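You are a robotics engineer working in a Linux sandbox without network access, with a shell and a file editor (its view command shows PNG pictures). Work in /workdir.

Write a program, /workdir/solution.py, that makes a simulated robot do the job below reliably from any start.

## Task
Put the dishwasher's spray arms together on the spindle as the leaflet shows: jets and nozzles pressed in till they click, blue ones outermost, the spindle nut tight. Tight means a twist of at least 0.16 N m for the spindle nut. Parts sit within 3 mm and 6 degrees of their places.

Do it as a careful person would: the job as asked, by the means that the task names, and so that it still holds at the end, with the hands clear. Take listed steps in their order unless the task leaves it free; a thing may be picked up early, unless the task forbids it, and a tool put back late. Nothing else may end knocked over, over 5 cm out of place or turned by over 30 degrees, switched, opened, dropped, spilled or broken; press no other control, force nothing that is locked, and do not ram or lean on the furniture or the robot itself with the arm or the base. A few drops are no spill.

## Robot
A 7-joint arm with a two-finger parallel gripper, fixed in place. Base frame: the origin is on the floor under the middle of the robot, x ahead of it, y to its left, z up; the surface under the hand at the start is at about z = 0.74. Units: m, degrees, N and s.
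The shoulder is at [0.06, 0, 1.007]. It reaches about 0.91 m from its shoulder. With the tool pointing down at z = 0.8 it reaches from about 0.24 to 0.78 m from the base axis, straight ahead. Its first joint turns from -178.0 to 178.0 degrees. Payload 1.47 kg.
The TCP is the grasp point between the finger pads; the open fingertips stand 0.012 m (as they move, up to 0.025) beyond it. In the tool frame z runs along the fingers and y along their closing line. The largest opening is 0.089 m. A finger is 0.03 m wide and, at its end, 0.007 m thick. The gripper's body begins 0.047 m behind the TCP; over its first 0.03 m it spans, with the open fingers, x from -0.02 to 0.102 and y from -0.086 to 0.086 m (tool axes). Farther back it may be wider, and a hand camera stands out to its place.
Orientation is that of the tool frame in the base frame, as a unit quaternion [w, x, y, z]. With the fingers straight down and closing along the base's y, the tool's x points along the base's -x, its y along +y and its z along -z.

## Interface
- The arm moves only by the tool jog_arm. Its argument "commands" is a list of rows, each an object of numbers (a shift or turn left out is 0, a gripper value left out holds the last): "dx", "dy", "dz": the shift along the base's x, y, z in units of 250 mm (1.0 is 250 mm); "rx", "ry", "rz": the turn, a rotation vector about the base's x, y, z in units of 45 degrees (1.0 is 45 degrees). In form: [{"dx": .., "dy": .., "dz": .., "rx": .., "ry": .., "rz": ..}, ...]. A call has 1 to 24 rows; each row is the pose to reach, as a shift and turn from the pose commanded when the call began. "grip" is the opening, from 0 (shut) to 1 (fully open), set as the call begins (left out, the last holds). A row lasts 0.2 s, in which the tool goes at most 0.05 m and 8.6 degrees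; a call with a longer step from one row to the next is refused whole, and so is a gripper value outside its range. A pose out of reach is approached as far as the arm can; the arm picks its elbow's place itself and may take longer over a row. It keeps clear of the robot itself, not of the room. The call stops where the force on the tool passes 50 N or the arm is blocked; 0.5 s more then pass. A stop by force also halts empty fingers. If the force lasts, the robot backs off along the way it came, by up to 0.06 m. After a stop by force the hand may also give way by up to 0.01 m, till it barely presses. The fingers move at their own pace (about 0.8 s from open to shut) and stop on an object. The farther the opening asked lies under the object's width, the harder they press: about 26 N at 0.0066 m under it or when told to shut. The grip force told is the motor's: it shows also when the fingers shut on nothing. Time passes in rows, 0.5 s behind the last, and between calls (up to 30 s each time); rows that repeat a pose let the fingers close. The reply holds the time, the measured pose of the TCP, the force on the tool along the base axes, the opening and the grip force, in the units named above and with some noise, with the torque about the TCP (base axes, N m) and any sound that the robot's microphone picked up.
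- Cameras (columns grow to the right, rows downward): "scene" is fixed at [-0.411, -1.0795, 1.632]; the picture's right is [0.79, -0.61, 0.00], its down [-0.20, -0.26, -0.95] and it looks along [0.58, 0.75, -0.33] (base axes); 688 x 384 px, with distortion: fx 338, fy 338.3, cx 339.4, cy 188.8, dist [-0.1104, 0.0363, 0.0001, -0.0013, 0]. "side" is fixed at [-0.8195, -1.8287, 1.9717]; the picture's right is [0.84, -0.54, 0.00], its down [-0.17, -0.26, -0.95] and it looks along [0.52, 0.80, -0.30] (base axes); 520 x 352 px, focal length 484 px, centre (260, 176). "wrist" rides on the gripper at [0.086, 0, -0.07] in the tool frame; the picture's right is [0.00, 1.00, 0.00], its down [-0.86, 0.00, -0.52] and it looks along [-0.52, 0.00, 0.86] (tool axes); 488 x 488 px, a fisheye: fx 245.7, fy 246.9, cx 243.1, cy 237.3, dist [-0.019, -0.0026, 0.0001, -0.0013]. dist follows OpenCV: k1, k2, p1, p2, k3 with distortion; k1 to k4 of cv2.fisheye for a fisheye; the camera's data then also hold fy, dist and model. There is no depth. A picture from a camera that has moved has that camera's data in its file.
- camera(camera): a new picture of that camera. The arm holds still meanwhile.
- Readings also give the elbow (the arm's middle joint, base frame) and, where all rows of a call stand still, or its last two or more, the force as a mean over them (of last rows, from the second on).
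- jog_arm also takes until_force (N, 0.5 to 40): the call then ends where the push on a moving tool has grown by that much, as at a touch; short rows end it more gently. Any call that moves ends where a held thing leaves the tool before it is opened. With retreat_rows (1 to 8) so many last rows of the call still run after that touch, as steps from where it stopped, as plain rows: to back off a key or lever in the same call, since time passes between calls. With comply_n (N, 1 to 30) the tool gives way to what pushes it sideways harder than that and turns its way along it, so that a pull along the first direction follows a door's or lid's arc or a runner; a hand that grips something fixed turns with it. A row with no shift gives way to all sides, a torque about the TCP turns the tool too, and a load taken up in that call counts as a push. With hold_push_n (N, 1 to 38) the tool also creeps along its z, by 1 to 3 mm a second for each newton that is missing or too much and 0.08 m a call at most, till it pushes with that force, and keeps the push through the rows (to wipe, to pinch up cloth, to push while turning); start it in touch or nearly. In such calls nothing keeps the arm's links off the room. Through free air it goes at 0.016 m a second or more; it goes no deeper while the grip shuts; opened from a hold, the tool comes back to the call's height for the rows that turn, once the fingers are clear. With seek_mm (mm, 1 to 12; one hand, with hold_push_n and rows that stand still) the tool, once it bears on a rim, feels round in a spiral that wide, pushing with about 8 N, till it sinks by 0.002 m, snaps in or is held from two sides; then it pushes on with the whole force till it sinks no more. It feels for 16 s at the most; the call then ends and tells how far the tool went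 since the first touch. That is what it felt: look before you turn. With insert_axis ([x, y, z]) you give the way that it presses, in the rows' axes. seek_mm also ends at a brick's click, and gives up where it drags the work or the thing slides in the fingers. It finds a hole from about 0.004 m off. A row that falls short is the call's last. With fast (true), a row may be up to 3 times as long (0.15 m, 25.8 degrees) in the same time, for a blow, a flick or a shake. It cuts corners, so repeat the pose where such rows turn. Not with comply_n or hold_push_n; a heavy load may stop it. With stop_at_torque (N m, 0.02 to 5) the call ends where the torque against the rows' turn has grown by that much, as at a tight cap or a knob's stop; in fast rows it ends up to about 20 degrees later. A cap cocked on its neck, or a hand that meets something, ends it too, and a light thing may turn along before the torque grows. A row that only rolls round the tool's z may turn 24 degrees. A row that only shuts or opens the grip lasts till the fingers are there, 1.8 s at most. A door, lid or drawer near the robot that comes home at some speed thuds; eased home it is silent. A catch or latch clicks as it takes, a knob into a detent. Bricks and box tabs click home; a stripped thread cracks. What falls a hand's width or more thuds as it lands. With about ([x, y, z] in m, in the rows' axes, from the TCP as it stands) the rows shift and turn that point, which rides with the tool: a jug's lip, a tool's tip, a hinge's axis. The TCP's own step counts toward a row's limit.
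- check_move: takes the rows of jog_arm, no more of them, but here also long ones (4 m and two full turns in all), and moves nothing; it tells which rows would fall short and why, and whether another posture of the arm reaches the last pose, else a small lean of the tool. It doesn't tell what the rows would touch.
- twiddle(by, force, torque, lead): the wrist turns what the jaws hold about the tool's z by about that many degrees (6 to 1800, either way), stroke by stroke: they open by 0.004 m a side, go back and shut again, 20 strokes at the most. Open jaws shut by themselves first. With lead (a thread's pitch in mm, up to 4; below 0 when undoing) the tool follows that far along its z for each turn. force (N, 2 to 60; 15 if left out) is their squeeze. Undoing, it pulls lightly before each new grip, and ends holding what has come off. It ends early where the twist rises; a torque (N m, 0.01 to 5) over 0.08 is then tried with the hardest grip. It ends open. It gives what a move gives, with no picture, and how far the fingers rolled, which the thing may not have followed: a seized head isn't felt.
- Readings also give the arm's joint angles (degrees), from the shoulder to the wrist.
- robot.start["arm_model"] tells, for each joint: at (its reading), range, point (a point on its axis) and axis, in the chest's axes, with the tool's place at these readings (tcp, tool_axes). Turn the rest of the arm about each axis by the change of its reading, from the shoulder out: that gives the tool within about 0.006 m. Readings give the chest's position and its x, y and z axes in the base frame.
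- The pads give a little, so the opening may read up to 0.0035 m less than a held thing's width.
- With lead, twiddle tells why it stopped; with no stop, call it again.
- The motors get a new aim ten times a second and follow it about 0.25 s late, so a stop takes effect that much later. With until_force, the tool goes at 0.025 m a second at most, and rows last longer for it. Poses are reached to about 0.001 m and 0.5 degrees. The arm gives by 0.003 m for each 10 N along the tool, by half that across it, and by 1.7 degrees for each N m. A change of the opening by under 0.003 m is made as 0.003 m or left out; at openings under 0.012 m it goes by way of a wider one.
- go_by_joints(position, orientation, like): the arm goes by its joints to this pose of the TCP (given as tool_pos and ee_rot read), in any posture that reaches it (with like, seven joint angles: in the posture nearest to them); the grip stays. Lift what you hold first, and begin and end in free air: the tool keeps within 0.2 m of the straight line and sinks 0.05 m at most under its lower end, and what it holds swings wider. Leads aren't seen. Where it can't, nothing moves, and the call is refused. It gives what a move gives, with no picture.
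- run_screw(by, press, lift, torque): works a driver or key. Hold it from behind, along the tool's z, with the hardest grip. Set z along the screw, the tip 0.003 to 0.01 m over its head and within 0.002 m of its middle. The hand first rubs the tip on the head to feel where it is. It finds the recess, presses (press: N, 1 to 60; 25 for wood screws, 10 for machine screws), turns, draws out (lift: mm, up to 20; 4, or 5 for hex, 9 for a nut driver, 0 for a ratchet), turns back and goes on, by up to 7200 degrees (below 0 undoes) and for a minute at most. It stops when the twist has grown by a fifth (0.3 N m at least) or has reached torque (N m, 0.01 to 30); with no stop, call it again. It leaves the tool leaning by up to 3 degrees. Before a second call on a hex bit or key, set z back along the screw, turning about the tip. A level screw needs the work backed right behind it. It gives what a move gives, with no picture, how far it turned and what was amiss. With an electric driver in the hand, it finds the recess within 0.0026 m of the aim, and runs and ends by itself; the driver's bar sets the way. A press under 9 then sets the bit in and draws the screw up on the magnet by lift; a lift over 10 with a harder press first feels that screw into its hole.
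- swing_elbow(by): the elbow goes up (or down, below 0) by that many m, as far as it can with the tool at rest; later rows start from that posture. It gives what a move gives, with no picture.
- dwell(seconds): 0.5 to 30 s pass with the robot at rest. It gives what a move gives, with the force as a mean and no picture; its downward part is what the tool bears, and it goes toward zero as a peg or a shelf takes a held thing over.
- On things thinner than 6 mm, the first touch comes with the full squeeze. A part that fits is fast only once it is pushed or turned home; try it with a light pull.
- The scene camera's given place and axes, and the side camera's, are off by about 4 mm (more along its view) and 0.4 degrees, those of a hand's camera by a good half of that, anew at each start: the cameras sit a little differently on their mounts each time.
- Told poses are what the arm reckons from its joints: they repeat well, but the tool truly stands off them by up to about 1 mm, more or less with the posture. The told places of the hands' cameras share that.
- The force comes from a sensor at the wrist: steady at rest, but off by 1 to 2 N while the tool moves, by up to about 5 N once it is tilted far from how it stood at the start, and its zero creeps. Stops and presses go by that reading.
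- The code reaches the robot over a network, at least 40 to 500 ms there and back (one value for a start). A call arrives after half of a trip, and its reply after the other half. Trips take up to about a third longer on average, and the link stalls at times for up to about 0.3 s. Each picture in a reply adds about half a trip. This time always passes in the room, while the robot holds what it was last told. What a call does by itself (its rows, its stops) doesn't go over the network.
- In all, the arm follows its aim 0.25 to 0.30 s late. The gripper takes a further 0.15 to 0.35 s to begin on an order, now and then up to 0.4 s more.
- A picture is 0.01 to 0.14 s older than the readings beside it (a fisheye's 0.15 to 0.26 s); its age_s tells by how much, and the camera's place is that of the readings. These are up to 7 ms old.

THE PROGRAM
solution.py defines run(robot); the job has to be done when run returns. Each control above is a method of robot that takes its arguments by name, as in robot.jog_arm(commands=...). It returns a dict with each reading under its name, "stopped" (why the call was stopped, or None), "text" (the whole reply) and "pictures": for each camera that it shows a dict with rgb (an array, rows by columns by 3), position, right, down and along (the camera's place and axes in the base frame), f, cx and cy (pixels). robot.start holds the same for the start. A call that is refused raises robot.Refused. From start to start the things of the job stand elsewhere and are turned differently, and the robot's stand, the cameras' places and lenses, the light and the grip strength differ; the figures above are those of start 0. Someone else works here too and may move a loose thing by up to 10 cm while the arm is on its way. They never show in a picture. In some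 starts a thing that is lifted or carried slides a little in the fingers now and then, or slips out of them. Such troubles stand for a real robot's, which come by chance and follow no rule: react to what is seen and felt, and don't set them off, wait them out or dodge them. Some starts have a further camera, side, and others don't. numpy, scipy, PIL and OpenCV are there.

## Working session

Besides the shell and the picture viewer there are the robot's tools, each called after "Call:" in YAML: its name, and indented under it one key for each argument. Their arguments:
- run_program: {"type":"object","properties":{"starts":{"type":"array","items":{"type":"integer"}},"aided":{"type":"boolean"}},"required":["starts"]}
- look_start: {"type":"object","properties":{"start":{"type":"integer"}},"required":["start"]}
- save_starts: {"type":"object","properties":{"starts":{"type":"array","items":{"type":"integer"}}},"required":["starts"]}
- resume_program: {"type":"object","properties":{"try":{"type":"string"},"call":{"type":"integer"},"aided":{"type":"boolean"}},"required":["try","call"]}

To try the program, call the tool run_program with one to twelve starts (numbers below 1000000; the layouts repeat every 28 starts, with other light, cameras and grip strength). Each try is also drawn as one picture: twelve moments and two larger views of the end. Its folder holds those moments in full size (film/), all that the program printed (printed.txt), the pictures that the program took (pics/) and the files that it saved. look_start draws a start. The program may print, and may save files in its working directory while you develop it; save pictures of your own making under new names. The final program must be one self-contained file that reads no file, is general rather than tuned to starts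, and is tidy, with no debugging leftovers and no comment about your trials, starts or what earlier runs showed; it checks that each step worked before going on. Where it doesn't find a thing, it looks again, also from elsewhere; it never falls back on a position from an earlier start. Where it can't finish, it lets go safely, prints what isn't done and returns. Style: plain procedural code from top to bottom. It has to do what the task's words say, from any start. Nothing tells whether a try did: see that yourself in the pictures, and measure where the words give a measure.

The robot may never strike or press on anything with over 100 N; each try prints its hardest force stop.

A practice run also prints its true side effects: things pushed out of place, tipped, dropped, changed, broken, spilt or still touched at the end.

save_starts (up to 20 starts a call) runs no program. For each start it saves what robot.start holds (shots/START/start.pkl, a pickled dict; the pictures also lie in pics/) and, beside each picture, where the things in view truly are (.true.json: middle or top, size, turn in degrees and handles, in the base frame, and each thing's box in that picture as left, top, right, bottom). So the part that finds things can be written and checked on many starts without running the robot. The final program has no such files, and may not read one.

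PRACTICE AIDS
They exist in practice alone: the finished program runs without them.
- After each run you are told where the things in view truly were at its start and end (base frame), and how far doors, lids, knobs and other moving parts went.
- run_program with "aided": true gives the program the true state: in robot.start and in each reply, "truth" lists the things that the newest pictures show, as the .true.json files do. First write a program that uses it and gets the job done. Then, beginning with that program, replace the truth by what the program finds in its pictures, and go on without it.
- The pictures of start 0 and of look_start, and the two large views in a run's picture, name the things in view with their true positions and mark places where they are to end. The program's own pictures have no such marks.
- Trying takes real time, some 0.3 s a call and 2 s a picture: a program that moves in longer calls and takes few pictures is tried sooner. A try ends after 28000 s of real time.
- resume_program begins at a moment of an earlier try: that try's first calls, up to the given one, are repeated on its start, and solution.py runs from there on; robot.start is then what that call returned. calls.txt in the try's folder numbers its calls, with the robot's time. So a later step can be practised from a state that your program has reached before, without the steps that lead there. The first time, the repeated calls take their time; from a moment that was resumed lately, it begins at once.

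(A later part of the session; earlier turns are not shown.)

```bash
cd /workdir && cat src/g_move.py src/h_plan.py
```

```text
# ---------------------------------------------------------------- moving

def listen(reply):
    """Notes the click of a jet or a nozzle going home, and the pop of one coming out again."""
    heard = ' '.join(text for text in reply.get('text', '').split('\n') if text.startswith('heard'))
    WORLD['clicked'] = (WORLD['clicked'] or 'snap' in heard) and 'pop' not in heard
    return reply


def command(name, aim=None, **arguments):
    """Gives the robot one order and keeps its readings, and the pose that the next rows will count from."""
    robot = WORLD['robot']
    try:
        WORLD['now'] = reply = listen(getattr(robot, name)(**arguments))
    except robot.Refused as refusal:
        raise Refusal(f'the robot refused {name}: {refusal}') from None
    WORLD['aim'] = aim if aim and not reply['stopped'] else pose()
    return reply


def pose():
    w, x, y, z = WORLD['now']['ee_rot']
    return np.array(WORLD['now']['tool_pos']), Rotation.from_quat([x, y, z, w]).as_matrix()


def joints():
    return np.array(WORLD['now']['joint angles'])


def look():
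    return make_view(listen(WORLD['robot'].camera(camera='wrist'))['pictures']['wrist'], pose()[0], WORLD['now']['width'])


def row(shift=np.zeros(3), turn=np.zeros(3)):
    return dict(zip(('dx', 'dy', 'dz', 'rx', 'ry', 'rz'), map(float, np.r_[shift / 0.25, turn / 45])))


def grip(width):
    return command('jog_arm', WORLD['aim'], commands=[row()], grip=float(np.clip(width / WIDEST, 0, 1)))['width']


def line(p, R=None, step=0.04, **options):
    """Goes straight to a pose. With until_force a touch may end it early; then the answer is True."""
    R, corrected = WORLD['aim'][1] if R is None else R, False
    while True:
        start, facing = WORLD['aim']
        shift, turn = p - start, turn_of(R @ facing.T)
        needed = int(max(1, np.ceil(norm(shift) / step), np.ceil(norm(turn) / 8)))
        count = min(needed, 23)
        rows = [row(shift * i / needed, turn * i / needed) for i in [*range(1, count + 1), count]]
        aim = start + shift * count / needed, turned(turn * count / needed) @ facing
        stopped = command('jog_arm', aim, commands=rows, **options)['stopped']
        if stopped and 'until_force' in options and 'force' in stopped:
            return True
        error = norm(pose()[0] - aim[0])
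        if stopped:
            raise Trouble(stopped)
        if error > (0.005 if corrected else 0.015) + 0.0015 * options.get('until_force', 0):
            WORLD['aim'] = pose()
            raise Refusal('the arm fell short of its aim')
        if error > 0.0018 and not corrected and not options:
            WORLD['aim'], corrected = pose(), True
        elif count == needed:
            return False


def bear_down(rows, push, **options):
    """Runs rows while the tool pushes down with this much more than the wrist reads in free air."""
    return command('jog_arm', commands=rows, hold_push_n=float(np.clip(push + WORLD['unloaded'][2], 1, 38)), insert_axis=[0, 0, -1], **options)


def slide(by, push):
    """Shifts the tool sideways while it bears down, till it is there, sinks or is held back.

    Friction makes it lag, so it is led on by what it has really gone.
    """
    start, lead = pose()[0], WORLD['aim'][0] - pose()[0]
    for _ in range(5):
        rest, drag = (start + by - pose()[0]) * [1, 1, 0], (WORLD['unloaded'] - WORLD['now']['wrist_force']) @ unit(by)
        if norm(rest) < 0.5 * MM or pose()[0][2] < start[2] - 0.003 or drag > 3.2:
            break
        rest = unit(rest) * min(norm(rest), 0.003)
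        count, lead = int(norm(rest) / 0.0007) + 1, lead + rest
        if bear_down([row(rest * min(i / count, 1)) for i in range(1, count + 3)], push)['stopped']:
            return
    command('jog_arm', commands=[row((pose()[0] - start - lead) * [1, 1, 0])] * 2)


def seek(push, width):
    """Bears down and feels round in a spiral till the held part sinks."""
    bear_down([row()] * 2, push, seek_mm=width)


def by_joints(q):
    """Turns all joints evenly toward a posture, for as long as the tool stays near a straight line; True once it is there.

    A short way that the robot will not go by its joints is gone in a straight line.
    """
    for share in (1, 0.5, 0.25, 0.1):
        leg = joints() + share * (q - joints())
        path, (p, R, _) = forward(np.linspace(joints(), leg, 21))[0], forward(leg)
        bow = norm(path - np.linspace(path[0], p, 21)).max()
        if bow < 0.12 and path[:, 2].min() > min(path[0, 2], p[2]) - 0.03:
            x, y, z, w = map(float, Rotation.from_matrix(R).as_quat())
            try:
                stopped = command('go_by_joints', (p, R), position=p.tolist(), orientation=[w, x, y, z], like=leg.tolist())['stopped']
            except Refusal:
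                if bow > 0.01 or norm(leg - joints()) > 45:
                    continue
                stopped = line(p, R)
            if stopped or norm(pose()[0] - p) > 0.01:
                raise Trouble(stopped or 'the arm fell short of its aim')
            return share == 1
    line(p, R)
    return False


def high_postures(a, b):
    """Postures scattered about the way between two others that hold the hand high and in front of the robot."""
    chance = np.random.default_rng(0)
    q = np.clip(a + chance.random((400, 1)) * (b - a) + chance.normal(0, 30, (400, 7)), LOWEST + 15, HIGHEST - 15)
    p, _, links = forward(q)
    return q[(p[:, 2] > 1.0) & (p[:, 0] > 0.3) & (links[:, -1, 0] > SHOULDER[0])][:60]


def route(p, R, q, may_rise):
    """A way from here to a posture that keeps the arm, the hand and its load clear of everything, rising as far as it takes.

    Returns the place to rise to in a straight line, if any, and the postures to pass by the joints.
    """
    among, (start, turn), held, now = solids(), pose(), WORLD['held'], joints()
    hand = hand_balls(WORLD['now']['width'])
    balls = np.vstack([hand, part_balls(held)]) if held else hand

    def way_out(at, facing, near, height):
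        if height < at[2] + 0.003:
            return near
        for inward in (0, 0.4, 1, 2):
            end = at + (height - at[2]) * (Z - inward * unit(at * [1, 1, 0]))
            posture = best_posture(end, facing, among, near, 1 / 10)[0]
            gaps = hand_gap(np.linspace(at, end, 15), facing, hand, among)
            if posture is not None and norm(posture - near) < 75 and posture[3] > min(near[3], 40) and gaps.min() > min(gaps[0], 0.004) - MM:
                return posture
        return None

    def sweep_gap(a, b):
        path = np.linspace(a, b, int(np.abs(b - a).max() / 2) + 3)
        return min(hand_gap(*forward(path)[:2], balls, among).min(), arm_gap(path, among).min())

    heights = (0, 0.86, 0.9, 0.94, 1.0, 1.06)
    outs, ins = [way_out(start, turn, now, z * may_rise) for z in heights], [way_out(p, R, q, z) for z in heights]
    middle, tucked = (np.array([heading(start + p), lean, 0, 105 - lean, 0, 70, (now[6] + q[6]) / 2]) for lean in (15, -15))
    ends = sorted({(id(a), id(b)): (i + j, a, b) for i, a in enumerate(outs) for j, b in enumerate(ins)
                   if a is not None and b is not None}.values(), key=lambda end: end[0])
    ways = [(margin, [first, *via, last]) for margin, via in ((0.028, []), (0.028, [middle]), (0.028, [tucked]), (0.015, []), (0.015, [tucked]))
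            for _, first, last in ends]
    ways += [(0.015, [first, via, ends[-1][2]]) for via in high_postures(now, tucked) for first in (now, ends[-1][1])]
    for margin, stops in ways:
        if all(sweep_gap(a, b) > margin for a, b in zip(stops, stops[1:])):
            return None if stops[0] is now else forward(stops[0])[0], stops[1:]
    gaps = hand_gap(start + np.linspace(0, 0.04, 5)[:, None] * Z, turn, hand, among)
    if may_rise and start[2] < heights[-2] and gaps.min() > min(gaps[0] - MM, 0):
        return start + 0.04 * Z, []
    raise Trouble('there is no clear way')


def travel(p, R, q=None):
    """Goes to a pose in free air. The way is checked anew after each leg, as the arm has a say in its posture."""
    q = best_posture(p, R, solids(), joints())[0] if q is None else q
    if q is None:
        raise Trouble('a pose is out of reach')
    may_rise = True
    for _ in range(14):
        rise, stops = route(p, R, q, may_rise)
        if rise is not None:
            try:
                line(rise)
            except Refusal:
                may_rise = False
        elif by_joints(stops[0]) and len(stops) == 1:
            if stops[0] is not q:
                line(p, R)
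            return
    raise Trouble('the arm does not get there')

# ---------------------------------------------------------------- choosing grasps

HOVER = 0.06
STRAIN = 9.0


def is_upright(part):
    return part['R'][2, 2] > 0.7


def is_lying(part):
    return abs(part['R'][2, 2]) < 0.7


def hull_of_part(part):
    return np.vstack([hull_of(solid) for solid in solids_of(part)])


def floor_under(part):
    """The height of the top that a part rests on."""
    lowest = part['p'][2] if is_upright(part) else hull_of_part(part)[:, 2].min()
    return lowest if lowest > TABLE + 0.005 else TABLE


def holds(part, skew):
    """Where the pads can meet a part: that point, the width there and the tool's heading."""
    kind, p, R = part['kind'], part['p'], part['R']
    if kind in ARMS:
        return [(p + R @ [x * MM, 0, ARMS[kind]['deck'] * 0.7 * MM], girth(kind), heading(R[:, 0]) + turn)
                for x in (0, 12, -12, 26, -26) for turn in (0, 180)]
    bottom, top = PROFILES[kind][0][1] * MM, PROFILES[kind][-1][1] * MM
    if not is_lying(part):
        return [(p + R[:, 2] * top * (0.7 if is_upright(part) else 0.35), girth(kind), yaw) for yaw in range(0, 360, 15)]
    yaw, middle = heading(R[:, 2]), middle_of(part)
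    if skew:
        spans = [(turn, (hull_of_part(part) - middle) @ rot(2, turn)[:, 1]) for turn in range(0, 360, 15)]
        return [(middle + rot(2, turn)[:, 1] * (span.max() + span.min()) / 2, round(np.ptp(span), 3), turn) for turn, span in spans]
    return ([(p + R[:, 2] * (0.0066 if kind in PLUGS else top / 2), girth(kind), yaw + turn) for turn in (0, 180)]
            + [(middle, top - bottom, yaw + turn) for turn in (90, 270)])


def fingertips(width):
    return corners((-0.0155, -width / 2 - 0.007, tip_of(width)), (0.0155, width / 2 + 0.007, tip_of(width)))


def lift_gap(p, R, width, among):
    """The least room that the hand has at this opening, between a grasp and hovering over it."""
    return np.min([hand_gap(p + z * Z, R, hand_balls(width), among) for z in (0, 0.01, 0.025, 0.04, HOVER)], 0)


def grasps(part, among, skew):
    """Grasps that keep the fingers off everything else, each with its cost; the arm's reach is not yet weighed."""
    found, floor = [], floor_under(part)
    rolls = (0, 6, -6, 12, -12) if (part['kind'] in ARMS or is_lying(part)) and not skew else (0,)
    for spot, width, yaw in holds(part, skew):
        for pitch, roll, inset in itertools.product((-10, -5, 0, 12, 25, 38, 50) + (60,) * skew, rolls, (5, 10, 15, 25)):
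            R = tool(yaw, pitch, roll)
            p = spot - R @ [(inset - 15) * MM, 0, tip_of(width)]
            lowest = (p + fingertips(width + 0.004) @ R.T)[:, 2].min()
            depth = (lowest - floor - 0.001) / -R[2, 2]
            if depth > 0.0025:
                cost = (roll / 6) ** 2 + max(0.0055 - depth, 0) / 0.001 + (pitch / 60) ** 2 + abs(inset - 15) / 20
                if part['kind'] in ARMS:
                    cost += (norm((spot - part['p'])[:2]) / 0.02) ** 2
                found.append(dict(p=p + R[:, 2] * min(depth, 0.022), R=R, width=width, cost=cost, skew=skew))
    others, kept = [s for s in among if s is not WORLD['fixed']['table']], []
    for width in {g['width'] for g in found}:
        group = [g for g in found if g['width'] == width]
        p, R = np.array([g['p'] for g in group]), np.array([g['R'] for g in group])
        body = np.array([ball for ball in hand_balls(width) if ball[2] < -0.045])
        off_table = hand_gap(p, R, body, [WORLD['fixed']['table']]) > 0.004
        shut = lift_gap(p, R, width, others) + 0.001
        for play in (0.014, 0.007):
            gap = np.minimum(lift_gap(p, R, width + play, others), shut + 0.002 * (play > 0.01))
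            kept += [dict(g, open=width + play, cost=g['cost'] + (play < 0.01) + (max(0.006 - room, 0) / 0.003) ** 2)
                     for g, room, fine in zip(group, gap, off_table) if fine and room > (0.003 if play > 0.01 else 0.0008)]
    return sorted(kept, key=lambda g: g['cost'])


def strain_at(p, R, among, rise, near=None, limit=STRAIN):
    """The posture for hovering over a pose, and the strain of coming down from there."""
    q, high = best_posture(p + rise * Z, R, among, near)
    if high > limit:
        return None, np.inf
    low, strain = best_posture(p, R, among, q, 1 / 10)
    return (q, max(high, strain)) if strain <= limit and norm(low - q) < 60 else (None, np.inf)


def swing(a, b):
    """The least turn that takes direction a to b."""
    return turned(unit(np.cross(a, b)) * angle_between(a, b))


def gripped(part, p, R):
    """A part's pose in the frame of a tool that shuts on it at p, R: the pads centre it and turn it square."""
    held = dict(part, p=(part['p'] - p) @ R, R=R.T @ part['R'], down=-Z @ R)
    middle, side, axis = middle_of(held), held['R'][:, 1], held['R'][:, 2]
    if part['kind'] in ARMS:
        turn = swing(side, Y * np.sign(side[1]))
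    else:
        turn = swing(axis, axis * [1, 0, 1] if abs(axis[1]) < 0.8 else Y * np.sign(axis[1]))
    return dict(held, p=middle * [1, 0, 1] + turn @ (held['p'] - middle), R=turn @ held['R'])


def hand_for(held, p, R):
    """The tool's pose that brings a held part to p, R."""
    turn = R @ held['R'].T
    return p - turn @ held['p'], turn


def can_seat(held):
    """Whether a grasp leaves the part's seating face free and lets the camera look down on it."""
    axis, tips = held['R'][:, 2], fingertips(girth(held['kind']))
    if held['kind'] == 'nut':
        return axis[2] < -0.998 and abs(held['p'][0]) < 0.002
    level = abs(axis[1]) < 0.25 and axis[0] > -0.1 and axis[2] < 0.1
    return level and ((tips * [1, 0, 1] - held['p']) @ axis).min() > 0.0004


def deliveries(held, seat, among, least=0.0015, limit=STRAIN):
    """The turns about a seat's axis in which the hand can bring a held part down on it, each with its cost and posture."""
    balls, found = hand_balls(girth(held['kind']) + 0.008), []
    balls[:, 3] -= 0.003 * (balls[:, 3] < 0.004)
    below = [solid for solid in among if solid[0][2] + solid[2][2] < seat['p'][2] - 0.016]
    outward = heading(seat['R'].T @ seat['p']) - heading(held['R'].T @ (X + Z))
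    for spin in (0, 180) if held['kind'] in ARMS else outward + np.arange(-90, 91, 15):
        R = seat['R'] @ rot(2, spin)
        p, turn = hand_for(held, seat['p'], R)
        gap = hand_gap(p + np.linspace(0, seat['rise'], 8)[:, None] * Z, turn, balls, among).min()
        pressed = hand_gap(*hand_for(held, seat['p'] - seat['sag'] * Z, seat['tilt'] @ R), balls, below)
        if min(gap, pressed) > least:
            q, strain = strain_at(p, turn, among, seat['rise'], limit=limit)
            if q is not None:
                found.append((strain + (max(0.012 - pressed, 0) / 0.006) ** 2 + (max(0.004 - gap, 0) / 0.003) ** 2, R, q))
    return found


def plan(part, among, weigh=lambda held: 0, skew=False, limit=STRAIN):
    """The cheapest grasp, with the cost of what follows it given by weigh; None if there is none."""
    best, tried, body = None, 0, part_balls(part)
    if hand_gap(np.arange(0.03, 0.15, 0.01)[:, None] * Z, EYE3, body, among).min() < -0.003:
        return None
    for grasp in grasps(part, among, skew):
        if tried > 60 or (best and grasp['cost'] > best['total'] - 2):
            break
        if any(norm(grasp['p'] - p) < 0.008 and norm(turn_of(grasp['R'] @ R.T)) < 20 for p, R in WORLD['failed']):
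            continue
        after = weigh(gripped(part, grasp['p'], grasp['R']))
        if np.isfinite(after) and not (best and grasp['cost'] + after > best['total']):
            q, strain = strain_at(grasp['p'], grasp['R'], among, HOVER, joints(), limit)
            tried += bool(best)
            if q is not None and not (best and grasp['cost'] + after + strain >= best['total']):
                best = dict(grasp, q=q, total=grasp['cost'] + after + strain)
    return best


def plan_direct(part, seat, among):
    """A grasp in which the part can go straight to its seat; to some seat, if none is given."""
    strains = {}

    def weigh(held):
        if not can_seat(held):
            return np.inf
        if not seat:
            return 0
        key = tuple(np.round(np.r_[held['p'] * 300, held['R'][:, 2] * 20]))
        if key not in strains:
            strains[key] = min((way[0] for way in deliveries(held, seat, among)), default=np.inf)
        return strains[key]

    return plan(part, among, weigh)
```

```bash
cd /workdir && cat src/i_survey.py
```

```text
# ---------------------------------------------------------------- looking around

def camera_over(x, y, z, pitch, yaw=0.0):
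    R = tool(yaw, pitch)
    return np.array([x, y, z]) - R @ CAMERA_AT, R


def close_views(views, p, most=4):
    ranked = sorted(views, key=lambda view: -worth(view, p))
    return ranked[:1] + [view for view in ranked[1:most] if worth(view, p) > 0.1]


def locate(kind, views, low, high, yaws, avoid, model=None):
    """Finds a big thing by its outline and measures it."""
    score, p, R = search(kind, views, low, high, yaws, avoid)
    note('locate', kind, score)
    if score < 0.45:
        raise Trouble(f'the {model or kind} is not to be seen')
    freedoms = shifts(3 * MM, X, Y) + shifts(0.3 * MM, Z) + turns(2, Z) * (len(yaws) > 1)
    p, R, _ = fit(model or kind, p, R, close_views(views, p), freedoms)
    return dict(kind=model or kind, p=p, R=R)


def map_fixtures(views):
    fixed = WORLD['fixed']
    rack = locate('rack', views, (0.45, -0.4), (0.85, 0.6), range(-8, 9, 2), ())
    fixed['rack'] = block(rack['p'] + 0.008 * Z, (0.125, 0.045, 0.008), rack['R'])
    spindle = locate('foot', views, (0.45, rack['p'][1] - 0.5), (0.85, rack['p'][1]), [0], [fixed['rack']], 'spindle')
    fixed.update({f'spindle {i}': solid for i, solid in enumerate(solids_of(spindle))})
    WORLD['spindle'] = p = np.r_[spindle['p'][:2], TABLE]
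    WORLD['area'] = np.array([0.26, p[1] - 0.53]), np.array([1.0, p[1] + 0.53])


def map_arms(views, kinds):
    for kind in kinds:
        avoid = [solid for name, solid in WORLD['fixed'].items() if name != 'table']
        avoid += [solid for part in WORLD['parts'] if part['kind'] in ARMS for solid in solids_of(part)]
        WORLD['parts'].append(locate(kind, views, *WORLD['area'], np.arange(0, 180, 1.5), avoid))


def strange_things(views, side):
    """Blocks around whatever stands where the next work place begins; the longer a thing, the higher it is taken to be."""
    middle = WORLD['spindle'] + [-0.05, side * 0.53, 0]
    grid = level_grid(middle - [0.2, 0.08, 0], middle + [0.2, 0.08, 0], 2 * MM, TABLE + 0.005)
    own = clearance(grid[..., None, :], 0, [solid for part in WORLD['parts'] for solid in solids_of(part)]) < 0.015
    busy = ndimage.uniform_filter(np.abs(edge_field(close_views(views, middle, 2), grid)), 3) * ~own > 0.5
    labels, count = ndimage.label(ndimage.binary_fill_holes(busy))
    things = []
    for patch in (grid[labels == i + 1, :2] for i in range(count)):
        if len(patch) > 30:
            half = np.maximum(np.ptp(patch, axis=0) / 2 - 0.005, 0.003)
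            things.append(block(np.r_[(patch.min(0) + patch.max(0)) / 2, TABLE], np.r_[half, min(1.3 * half.max(), 0.06)]))
    return things


def map_surroundings(views):
    """Enters the leaflet, which leans back behind the spindle, and the work places to either side."""
    x, y, _ = WORLD['spindle']
    avoid = [solid for solid in solids() if solid is not WORLD['fixed']['table']]
    _, p, R = search('leaflet foot', views, (x + 0.1, y - 0.3), (1.0, y + 0.2), range(-10, 11), avoid)
    lean, near = rot(1, 29.5), close_views(views, p + 0.2 * Y, 2) + close_views(views, p - 0.2 * Y, 2)
    p, R, support = fit('leaflet', p + 0.004 * Z, R @ lean, near, shifts(3 * MM, X, Y) + turns(1, Z), (6, 4, 3, 2, 1.5))
    note('leaflet', support, p)
    WORLD['fixed']['leaflet'] = block(p + R @ [0.003, 0, 0.145], (0.008, 0.212 if support > 0.8 else 0.225, 0.16), R)
    WORLD['fixed']['leaflet stand'] = block(p + R @ [0.05, 0, 0.145], (0.05, 0.195, 0.16), R)
    for side, name in ((1, 'left'), (-1, 'right')):
        WORLD['strange'] += strange_things(views, side)
        WORLD['fixed'][f'things {name}'] = block((x + 0.05, y + side * 0.85, TABLE), (0.22, 0.25, 0.06))
        WORLD['fixed'][f'leaflet {name}'] = block((x + 0.14, y + side * 0.79, TABLE) + lean @ [0.05, 0, 0.15], (0.05, 0.3, 0.16), lean)


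def scan(again):
    """Pictures of the whole work place from two rows of places above it; from other places when it is looked at again."""
    x, y, _ = WORLD['spindle']
    rows = (((0.03, 1.03, 15), (-0.17, 1.03, 18)), ((0.08, 1.0, 15), (-0.22, 0.99, 25)))[again % 2]
    asides = ((-0.3, -0.08, 0.14, 0.34), (-0.36, -0.19, 0.03, 0.22, 0.4))[again % 2]
    grip(WIDEST)
    views = []
    for (ahead, z, pitch), order in zip(rows, (1, -1)):
        for aside in asides[::order]:
            across = np.clip(y + aside, -0.42, 0.45)
            p, R = camera_over(min(x + ahead, np.sqrt(0.85 ** 2 - across ** 2)), across, z, pitch)
            (line if views else travel)(p, R)
            views.append(look())
    return views


def first_look():
    """Calibrates the camera from high above the table, and finds the spindle and the rack."""
    WORLD['fixed']['unseen'] = block((0.75, 0, TABLE), (0.5, 1.5, 0.15))
    grip(WIDEST)
    pictures = []
    for x, y in ((0.6, -0.15), (0.6, 0.2), (0.62, 0.4), (0.68, 0), (0.6, -0.35)):
        (line if pictures else travel)(*camera_over(x, y, 1.12, 15))
        pictures.append((WORLD['robot'].camera(camera='wrist')['pictures']['wrist'], pose()[0], WORLD['now']['width']))
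        if len(pictures) > 1:
            try:
                calibrate([make_view(*picture) for picture in pictures], WORLD['now']['width'])
                map_fixtures([make_view(*picture) for picture in pictures])
            except Trouble:
                continue
            del WORLD['fixed']['unseen']
            return
    raise Trouble('the spindle is not to be seen')


def survey(views):
    """Finds all the parts that are not yet in place."""
    WORLD['parts'] = mounted = [part for part in WORLD['parts'] if part.get('mounted')]
    if not mounted:
        map_fixtures(views)
    map_arms(views, [kind for kind in ARMS if not mounted_part(kind)])
    if 'leaflet' not in WORLD['fixed']:
        map_surroundings(views)
    for part in small_parts(views, *WORLD['area']):
        if part['merit'] > 1.0 and len(loose_parts(part['kind'])) < WORLD['todo'].count(part['kind']):
            WORLD['parts'].append(part)


def arm_pose(arm, views, tilts):
    """Measures how a mounted arm has turned on the spindle, and how it tilts: about as one of the given tilts."""
    seat, facing, seen = seat_on_spindle(arm['kind'])['p'], heading(arm['R'][:, 0]), []
    WIRES['mounted arm'] = arm_edges(arm['kind'], arm['filled'])
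    above = [solid for part in stacked_on(arm) for solid in solids_of(part)]
    for view in close_views(views, seat, 2):
        seen.append(dict(view, clear=view['clear'].copy()))
        for solid in above:
            blot(seen[-1]['clear'], view, hull_of(solid, 0.001))
    for turns_tried in (range(-4, 5, 2), range(-90, 90, 2)):
        tries = []
        for turn, tilt in itertools.product(turns_tried, tilts):
            R, lifted = rot(2, facing + turn) @ rot(1, tilt), seat + abs(np.radians(tilt)) * ARMS[arm['kind']]['hub'] * MM * Z
            freedoms = shifts(0.7 * MM, X, Y) + shifts(0.3 * MM, Z) + turns(3, Z) + turns(1, R[:, 1]) + turns(1.5 if tilt else 0.5, R[:, 0])
            tries.append(fit('mounted arm', lifted, R, seen, freedoms, (5, 3, 2, 1.5, 1.5)))
        p, R, support = max(tries, key=lambda t: t[2] - 0.3 * abs(t[1][2, 0]))
        note('arm', arm['kind'], support, (p - seat) / MM, heading(R[:, 0]), R[2, :2] * 57.3)
        if support > 0.55:
            break
    if support < 0.4:
        raise Trouble(f"the {arm['kind']} is not to be seen on the spindle")
    return p, R


def measure_arm(arm, views):
    """Brings a mounted arm up to date. It lies level, unless what is in its holes weighs one end down."""
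    weight = np.sign(round(sum(hole[0] for hole in arm['filled'] + arm['standing']), 3))
    p, R = arm_pose(arm, views, (0, 4 * weight) if weight else (0,))
    arm.update(p=np.r_[p[:2], arm['p'][2]], R=rot(2, heading(R[:, 0])), slope=R[2, 0])


def mounted_arms():
    return [arm for arm in map(mounted_part, ARMS) if arm]


def doubt_arms():
    """Has the hand keep clear of all that the mounted arms may have swept, till they are measured again."""
    if mounted_arms():
        WORLD['fixed']['swept'] = drum(WORLD['spindle'], EYE3, 0.185, 0.03, 0.125)


def look_at_arms():
    """Measures the mounted arms from above."""
    x, y, _ = WORLD['spindle']
    travel(*camera_over(x - 0.03, y, 1.06, 15))
    grip(WIDEST)
    views = [look()]
    for arm in mounted_arms()[::-1]:
        measure_arm(arm, views)
    WORLD['fixed'].pop('swept', None)
    return views


def mounted_part(kind):
    return next((part for part in WORLD['parts'] if part['kind'] == kind and part.get('mounted')), None)


def stacked_on(arm):
    return [part for part in WORLD['parts'] if part.get('mounted') and STACK[part['kind']] > STACK[arm['kind']]]


def forget(part):
    WORLD['parts'] = [other for other in WORLD['parts'] if other is not part]


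def refresh(view, centre, reach):
    """Brings the small loose parts around a place up to date with a new picture."""
    fresh = [part for part in small_parts([view], centre - reach - 0.02, centre + reach + 0.02) if part['merit'] > 1.1]
    for part in list(WORLD['parts']):
        if part['kind'] in ARMS or part.get('mounted'):
            continue
        spot = middle_of(part)
        same = next((new for new in fresh if new['kind'] == part['kind'] and norm(middle_of(new) - spot) < 0.012), None)
        flat, counts = top_view(view, TINT_OF[part['kind']], level_grid(spot - 0.012, spot + 0.012, MM, spot[2]))
        if same:
            fresh = [new for new in fresh if new is not same]
            if same['merit'] > part['merit'] - 0.15 or norm(spot - centre) < 0.012:
                part.update(same)
        elif norm((spot - centre)[:2]) < reach and counts.mean() > 0.6 and (flat * counts).mean() < 0.15:
            forget(part)
    WORLD['parts'] += [new for new in fresh if new['merit'] > 1.35 and clearance(middle_of(new)[None], 0, solids()) > 0]
```

```bash
cd /workdir && sed -n 1,340p src/j_job.py
```

```text
# ---------------------------------------------------------------- taking and laying down

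STACK = {'ring': 35, 'wide arm': 45, 'spacer': 69, 'narrow arm': 93, 'nut': 119}
HEADINGS = {'wide arm': 90, 'narrow arm': 60}


def loose_parts(kind=None):
    return [part for part in WORLD['parts'] if not part.get('mounted') and kind in (None, part['kind'])]


def level_frame(part):
    """A frame on the part's middle that only turns about the vertical, as far as the part's shape shows that turn."""
    axis = part['R'][:, 0] if part['kind'] in ARMS else part['R'][:, 2] if is_lying(part) else X
    return np.r_[middle_of(part)[:2], 0], rot(2, heading(axis))


def follow(grasp, before, part):
    """The grasp, shifted and turned as the part has been found to be."""
    (a, A), (b, B) = level_frame(before), level_frame(part)
    return dict(grasp, p=b + B @ A.T @ (grasp['p'] - a), R=B @ A.T @ grasp['R'])


def look_again(part, view):
    """Brings a part and the small ones around it up to date; one that has gone calls for a new survey."""
    if part['kind'] in ARMS:
        freedoms = resting_freedoms(part['kind'], part['R'])
        part['p'], part['R'], support = fit(part['kind'], part['p'], part['R'], [view], freedoms, (6, 4, 3, 2, 1.5))
        note('arm again', support)
        if support < 0.5:
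            forget(part)
    refresh(view, middle_of(part), 0.06)
    if not any(part is other for other in WORLD['parts']):
        raise Trouble(f"the {part['kind']} is no longer where it was")


def take(part, grasp):
    """Picks a part up. If it does not lie as was thought, or catches on the way up, it is left and the answer is False."""
    note('TAKE', part['kind'], middle_of(part) / MM, 'axis', part['R'][:, 2], 'tool', grasp['R'][:, 2], 'total', grasp['total'], grasp['skew'])
    if abs(WORLD['now']['width'] - grasp['open']) > 0.002:
        grip(grasp['open'])
    travel(grasp['p'] + HOVER * Z, grasp['R'], grasp['q'])
    before, above = dict(part), look()
    look_again(part, above)
    if norm(middle_of(part) - middle_of(before)) > 0.005 or angle_between(part['R'][:, 2], before['R'][:, 2]) > 15:
        note('changed', middle_of(part) / MM, part['R'][:, 2])
        return False
    grasp, others = follow(grasp, before, part), [s for s in solids([part]) if s is not WORLD['fixed']['table']]
    if min(lift_gap(grasp['p'], grasp['R'], grasp['open'], others), lift_gap(grasp['p'], grasp['R'], grasp['width'], others) + 0.001) < -0.0003:
        note('no room')
        return False
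    line(grasp['p'] + 0.035 * Z, grasp['R'])
    touched = line(grasp['p'], grasp['R'], step=0.005, until_force=5)
    if pose()[0][2] > grasp['p'][2] + 0.003:
        WORLD['failed'].append((grasp['p'], grasp['R']))
        raise Trouble(f"the hand does not get down to the {part['kind']}")
    before, beside = dict(part), look()
    beside['clear'] = beside['open']
    freedoms = resting_freedoms(part['kind'], part['R']) + shifts(MM, Z)
    support = fit(part['kind'], part['p'], part['R'], [beside], freedoms)[2]
    p, R, _ = fit(part['kind'], part['p'], part['R'], [above, beside], freedoms)
    note('beside', support, (p - part['p']) / MM, angle_between(part['R'][:, 2], R[:, 2]))
    shows = support > 0.35 and norm((p - part['p'])[:2]) < 0.003
    if shows:
        part.update(p=p, R=R)
        grasp = follow(grasp, before, part)
        if not touched and norm(grasp['p'] - WORLD['aim'][0]) > 0.7 * MM:
            line(grasp['p'], grasp['R'])
    if shows or any(norm(grasp['p'] - tried) < 0.03 for tried, _ in WORLD['failed']):
        if (0.012 if grasp['skew'] else grasp['width'] - 0.004) < grip(0) < grasp['width'] + 0.003:
            forget(part)
            low, WORLD['held'] = WORLD['aim'][0], dict(gripped(part, *pose()), width=WORLD['now']['width'], origin=middle_of(part))
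            if not line(low + HOVER * Z, until_force=15):
                return True
            line(low, step=0.005)
            WORLD.update(held=None, parts=WORLD['parts'] + [part])
        grip(grasp['open'])
    WORLD['failed'].append((grasp['p'], grasp['R']))
    line(pose()[0] + HOVER * Z)
    look_again(part, look())
    return False


def held_pose():
    p, R = pose()
    return p + R @ WORLD['held']['p'], R @ WORLD['held']['R']


def let_go(play=0.008):
    WORLD['held'] = None
    grip(WORLD['now']['width'] + play)


def seat_on_spindle(kind):
    return dict(p=WORLD['spindle'] + STACK[kind] * MM * Z, R=rot(2, HEADINGS.get(kind, 0)), rise=(142 - STACK[kind]) * MM,
                sag=0, tilt=EYE3)


def seat_in_arm(arm, hole):
    """A hole in a mounted arm that lies level. Under a push there the arm tips on its hub, so that the hole sags and tilts outward."""
    sizes, outward = ARMS[arm['kind']], arm['R'][:, 0] * np.sign(hole[0])
    raised = arm['slope'] * hole[0] + abs(arm['slope']) * sizes['hub'] * MM
    return dict(p=arm['p'] + arm['R'] @ hole, R=arm['R'], raised=raised, rise=0.025 + max(raised, 0), outward=outward,
                sag=sizes['tips'] * (abs(hole[0]) - sizes['hub'] * MM), tilt=swing(Z, Z + sizes['tips'] * outward))


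def arms_to_come(kind):
    """The solids of the arms, with their jets, that go on the spindle before a part of this kind has its turn."""
    earlier = list(COUNTS)[:list(COUNTS).index(kind)]
    return [solid for arm in ARMS if arm in earlier and not mounted_part(arm)
            for solid in solids_of(dict(seat_on_spindle(arm), kind=arm, filled=holes_of(arm)))]


def ways_to_lay(held):
    """Poses of the tool that lay a held part on free table in front of the spindle, the nearest first."""
    kind, axis, down = held['kind'], held['R'][:, 2], held['down']
    if kind in PLUGS and abs(axis @ down) > 0.5:
        down = unit(Z - axis * axis[2] + 1e-3 * X)
    elif kind not in PLUGS and abs(axis[2]) > 0.5:
        down = axis * np.sign(axis[2])
    if down[2] < 0.6:
        down = 0.6 * Z + 0.8 * unit(down * [1, 1, 0])
    (x, y, _), (here, facing) = WORLD['spindle'], pose()
    spots = level_grid((0.38, y - 0.36), (x - 0.06, y + 0.37), 0.02, TABLE).reshape(-1, 3)
    others, body, ways = [s for s in solids() if s is not WORLD['fixed']['table']], part_balls(held), []
    for yaw in range(0, 360, 30):
        R = tool(yaw) @ swing(down, Z)
        lowest = (np.vstack([hull_of_part(held), fingertips(held['width'])]) @ R.T)[:, 2].min()
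        places = spots - R @ middle_of(held) * [1, 1, 0] - lowest * Z
        room = hand_gap(places, R, body, others)
        cost = (norm(places - here) / 0.2 + norm(turn_of(R @ facing.T)) / 120 + (0.05 - room) / 0.015
                + np.maximum(np.abs(norm(spots[:, :2]) - 0.52) - 0.08, 0) / 0.04 + np.maximum(spots[:, 0] - x + 0.14, 0) / 0.04)
        ways += [(c, p, R) for c, p, gap in zip(cost, places, room) if gap > 0.012]
    return sorted(ways, key=lambda way: way[0])


def settled(kind, p, R):
    """A part as it comes to rest when it is let go just over the table."""
    part = dict(kind=kind, p=p, R=R, merit=0)
    axis, middle = R[:, 2], middle_of(part)
    turn = swing(axis, axis * [1, 1, 0] if is_lying(part) else Z * np.sign(axis[2]))
    return dict(part, p=middle + turn @ (p - middle), R=turn @ R)


def place_to_lay(held, seat):
    """A pose and a posture that lay the held part where the hand can get at it later on; if possible, so that it can go straight to its seat."""
    among, fallback, tried = solids(), None, 0
    later, balls = among + arms_to_come(held['kind']), np.vstack([hand_balls(held['width'] + 0.014), part_balls(held)])
    above = [solid for solid in later if solid is not WORLD['fixed']['table']]
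    for _, p, R in ways_to_lay(held)[:600]:
        laid = settled(held['kind'], p + R @ held['p'], R @ held['R'])
        if any(norm(middle_of(laid) - spot) < 0.04 for spot in [held['origin'], *WORLD['taken']]):
            continue
        if hand_gap(p + np.linspace(0, 0.1, 6)[:, None] * Z, R, balls, above).min() < 0.008:
            continue
        q, strain = strain_at(p, R, among, 0.035, joints())
        if strain < 4 and plan_direct(laid, seat, later):
            return p, R, q
        if strain < 4 and not fallback and plan(laid, later):
            fallback = p, R, q
        tried += bool(fallback)
        if tried > 80:
            break
    if not fallback:
        raise Trouble(f"there is no free place for the {held['kind']}")
    return fallback


def lay_down(seat=None):
    """Lays the held part on free table, with a view to the seat that it is to go to."""
    held = WORLD['held']
    p, R, q = place_to_lay(held, seat)
    travel(p + 0.035 * Z, R, q)
    view = look()
    measure_held(view)
    spot, balls = p + R @ middle_of(held), np.vstack([hand_balls(held['width'] + 0.014), part_balls(held)])
    refresh(view, spot, 0.05)
    if hand_gap(p, R, balls, [s for part in loose_parts() for s in solids_of(part)]) > 0.002:
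        line(p - 0.002 * Z, R, step=0.004, until_force=5)
    if pose()[0][2] > p[2] + (0.006 if len(WORLD['taken']) < 2 else 0.02):
        WORLD['taken'].append(spot)
        raise Trouble('something has been put in the way')
    WORLD.update(taken=[], parts=WORLD['parts'] + [settled(held['kind'], *held_pose())])
    let_go(0.012)
    line(pose()[0] + 0.04 * Z)


def turn_arm(arm, headings):
    """Takes a mounted arm by one end and turns it, and with it what lies on it, to the first of these headings that the hand can manage."""
    sizes, axle, width = ARMS[arm['kind']], np.r_[arm['p'][:2], 0], girth(arm['kind'])
    end = (sizes['reach'] - 20) * MM
    among, fixed, ways = solids([arm]), solids([arm, *stacked_on(arm)]), []
    hand, lifts = hand_balls(width + 0.016), np.linspace(0, 0.04, 3)[:, None] * Z
    for to in headings:
        by = wrapped(2 * (to - heading(arm['R'][:, 0]))) / 2
        sweep = rot(2, np.linspace(0, by, int(abs(by) / 8) + 2))
        for x, yaw, pitch in itertools.product((0.08, -0.08, 0.11, -0.11, end, -end), (0, 180), (0, 25, -10)):
            R = tool(heading(arm['R'][:, 0]) + yaw, pitch)
            p = arm['p'] + arm['R'] @ [x, 0, 0.008 - sizes['tips'] * (abs(x) - sizes['hub'] * MM)] - R[:, 2] * tip_of(width)
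            path, facings = axle + sweep @ (p - axle), sweep @ R
            if min(hand_gap(p + lifts, R, hand, among).min(), hand_gap(path + lifts[:, None], facings, hand, fixed).min()) > 0.003:
                q, strain = strain_at(p, R, among, 0.04, joints())
                final, last = best_posture(path[-1], facings[-1], fixed, q, 1 / 10)
                if q is not None and last < STRAIN and norm(final - q) < 30 + 1.5 * abs(by):
                    ways.append((max(strain, last) + abs(pitch) / 20 - 10 * abs(x), path, facings, q))
        if ways:
            break
    else:
        raise Trouble(f"the hand cannot turn the {arm['kind']}")
    _, path, facings, q = min(ways, key=lambda way: way[0])
    grip(width + 0.016)
    travel(path[0] + 0.04 * Z, facings[0], q)
    if line(path[0], step=0.005, until_force=5) or abs(grip(0) - width) > 0.003:
        raise Trouble(f"the {arm['kind']} could not be taken")
    for p, R in zip(path[1:], facings[1:]):
        line(p, R)
    for part in [arm, *stacked_on(arm)]:
        part['R'] = sweep[-1] @ part['R']
    grip(width + 0.016)
    line(path[-1] + 0.04 * Z)
    doubt_arms()
    look_at_arms()


def uncover(arm):
    """Turns a mounted arm off the strip of table that it hides."""
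    turn_arm(arm, heading(arm['R'][:, 0]) + np.array([45, -45]))


def any_grasp(part, among):
    """A grasp that will do to lay a part elsewhere, upright if it has a flat face: if need be askew, or with the arm near its limits."""
    for limit, skew in itertools.product((STRAIN, 1.8 * STRAIN), (False, True)[:1 + is_lying(part)]):
        grasp = plan(part, among, lambda held: 5 * (part['kind'] not in PLUGS and abs(held['R'][2, 2]) < 0.55), skew, limit)
        if grasp:
            return grasp
    return None


def hindrances(part):
    """The loose parts close to a part; first those without which the hand could get at it."""
    gaps = [(clearance(middle_of(part)[None], 0, solids_of(other)), other) for other in loose_parts() if other is not part]
    near = [other for gap, other in sorted(gaps, key=lambda pair: pair[0]) if gap < 0.05]
    return sorted(near, key=lambda other: not any_grasp(part, solids([part, other])))


def move_aside(part, seat=None):
    """Lays a part elsewhere; if the hand cannot get at it, what is in the way is moved or turned first. False if nothing helps."""
    grasp, arms = any_grasp(part, solids([part])), mounted_arms()
    if not grasp and arms and any_grasp(part, solids([part, *arms])):
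        bearing = heading(middle_of(part) - WORLD['spindle'])
        look_at_arms()
        for arm in arms:
            if abs(wrapped(2 * (heading(arm['R'][:, 0]) - bearing))) < 100:
                turn_arm(arm, bearing + np.array([90, 60, -60, 45, -45]))
        grasp = any_grasp(part, solids([part]))
    for thing in [part] if grasp else hindrances(part):
        grasp = grasp or any_grasp(thing, solids([thing]))
        if grasp:
            if take(thing, grasp):
                lay_down(seat if thing is part else None)
            return True
    return False


def square_arms():
    """Turns the mounted arms to the headings that the leaflet shows."""
    for arm in mounted_arms():
        if abs(wrapped(2 * (heading(arm['R'][:, 0]) - HEADINGS[arm['kind']]))) > 2 * 3:
            turn_arm(arm, [HEADINGS[arm['kind']]])


def clear_the_way():
    """Lays aside the parts that the arms would put out of reach once they are on the spindle."""
    for _ in range(20):
        for part in loose_parts():
            if part['kind'] != 'wide arm' and not part.get('handy'):
                grasp = plan(part, solids([part]) + arms_to_come(part['kind']))
                part['handy'] = bool(grasp) and (grasp['total'] < 3 or grasp['total'] < (plan(part, solids([part])) or grasp)['total'] + 1.5)
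                if not part['handy'] and move_aside(part):
                    break
                part['handy'] = True
        else:
            return


def fetch(kind, seat):
    """Takes a part of this kind in a grasp that suits its seat; one that lies badly is first laid elsewhere."""
    for _ in range(6):
        parts = sorted(loose_parts(kind), key=lambda part: abs(norm(part['p'][:2]) - 0.52))
        if not parts:
            if WORLD['failures'] > 1 and mounted_arms():
                uncover(mounted_arms()[0])
            raise Trouble(f'no {kind} is to be seen')
        for part in parts:
            grasp = plan_direct(part, seat, solids([part]))
            if grasp:
                break
        if not grasp:
            if not any(move_aside(part, seat) for part in parts):
                WORLD['failed'] = []
                raise Trouble(f'the hand cannot get at the {kind}')
            square_arms()
        elif take(part, grasp):
            return
    raise Trouble(f'no {kind} could be taken')


# ---------------------------------------------------------------- putting parts in place

def measure_held(view):
    """Measures how the held part sits in the fingers: as before, slid by its weight or by a push, or swung between the pads."""
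    held = WORLD['held']
    kind, p, R = held['kind'], held['p'], held['R']
    seen = dict(view, eye=WORLD['eye'], axes=WORLD['axes'], clear=view['open'])
    ray, square = unit(middle_of(held) - WORLD['eye']), shifts(0.4 * MM, Y) + turns(1, X, Z)
    tries = [fit(kind, p, R, [seen], shifts(MM, np.cross(ray, Y)) + shifts(0.2 * MM, ray) + turns(1, Y) + square)]
    for way, slides in ((-Z @ view['R'], (0, 3, 6, 9)), (held['down'], (3, 6, 9)), (R[:, 2], (3, 6, 9, 12))):
        way = unit(way * [1, 0, 1])
        freedoms = shifts(2 * MM, way) + shifts(0.5 * MM, np.cross(way, Y)) + turns(3, Y) + square
        tries += [fit(kind, p + slide * MM * way, R, [seen], freedoms) for slide in slides]
    for turn in rot(1, (12, -12, 24, -24, 36, -36, 50, -50)) if kind in PLUGS else ():
        freedoms = shifts(1.5 * MM, np.cross(ray, Y)) + shifts(0.5 * MM, ray) + turns(5, Y) + square
        tries.append(fit(kind, p + 0.006 * (R - turn @ R)[:, 2], turn @ R, [seen], freedoms))
    p, R, support = max(tries, key=lambda t: t[2] - (t is not tries[0]) * (0.1 + norm(t[0] - held['p']) / 0.04))
    note('held', held['kind'], np.array([t[2] for t in tries]), (p - held['p']) / MM, turn_of(R @ held['R'].T), 'at', p / MM, R[:, 2] * 100)
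    sure = support > (0.45 if kind in PLUGS else 0.2)
    if sure:
        held['p'], held['R'] = p, R
    note(check_held())
    return sure


def hover(held, seat):
    """Brings a held part, or a face of the fingers, over a seat. False if the hand has no room there."""
    ways = deliveries(held, seat, solids(), -0.0005, 1.5 * STRAIN)
    if ways:
        _, R, q = min(ways, key=lambda way: way[0] + norm(way[2] - joints()) / 150)
        travel(*hand_for(held, seat['p'] + seat['rise'] * Z, R), q)
        WORLD['unloaded'] = np.array(WORLD['now']['wrist_force'])
    return bool(ways)
```

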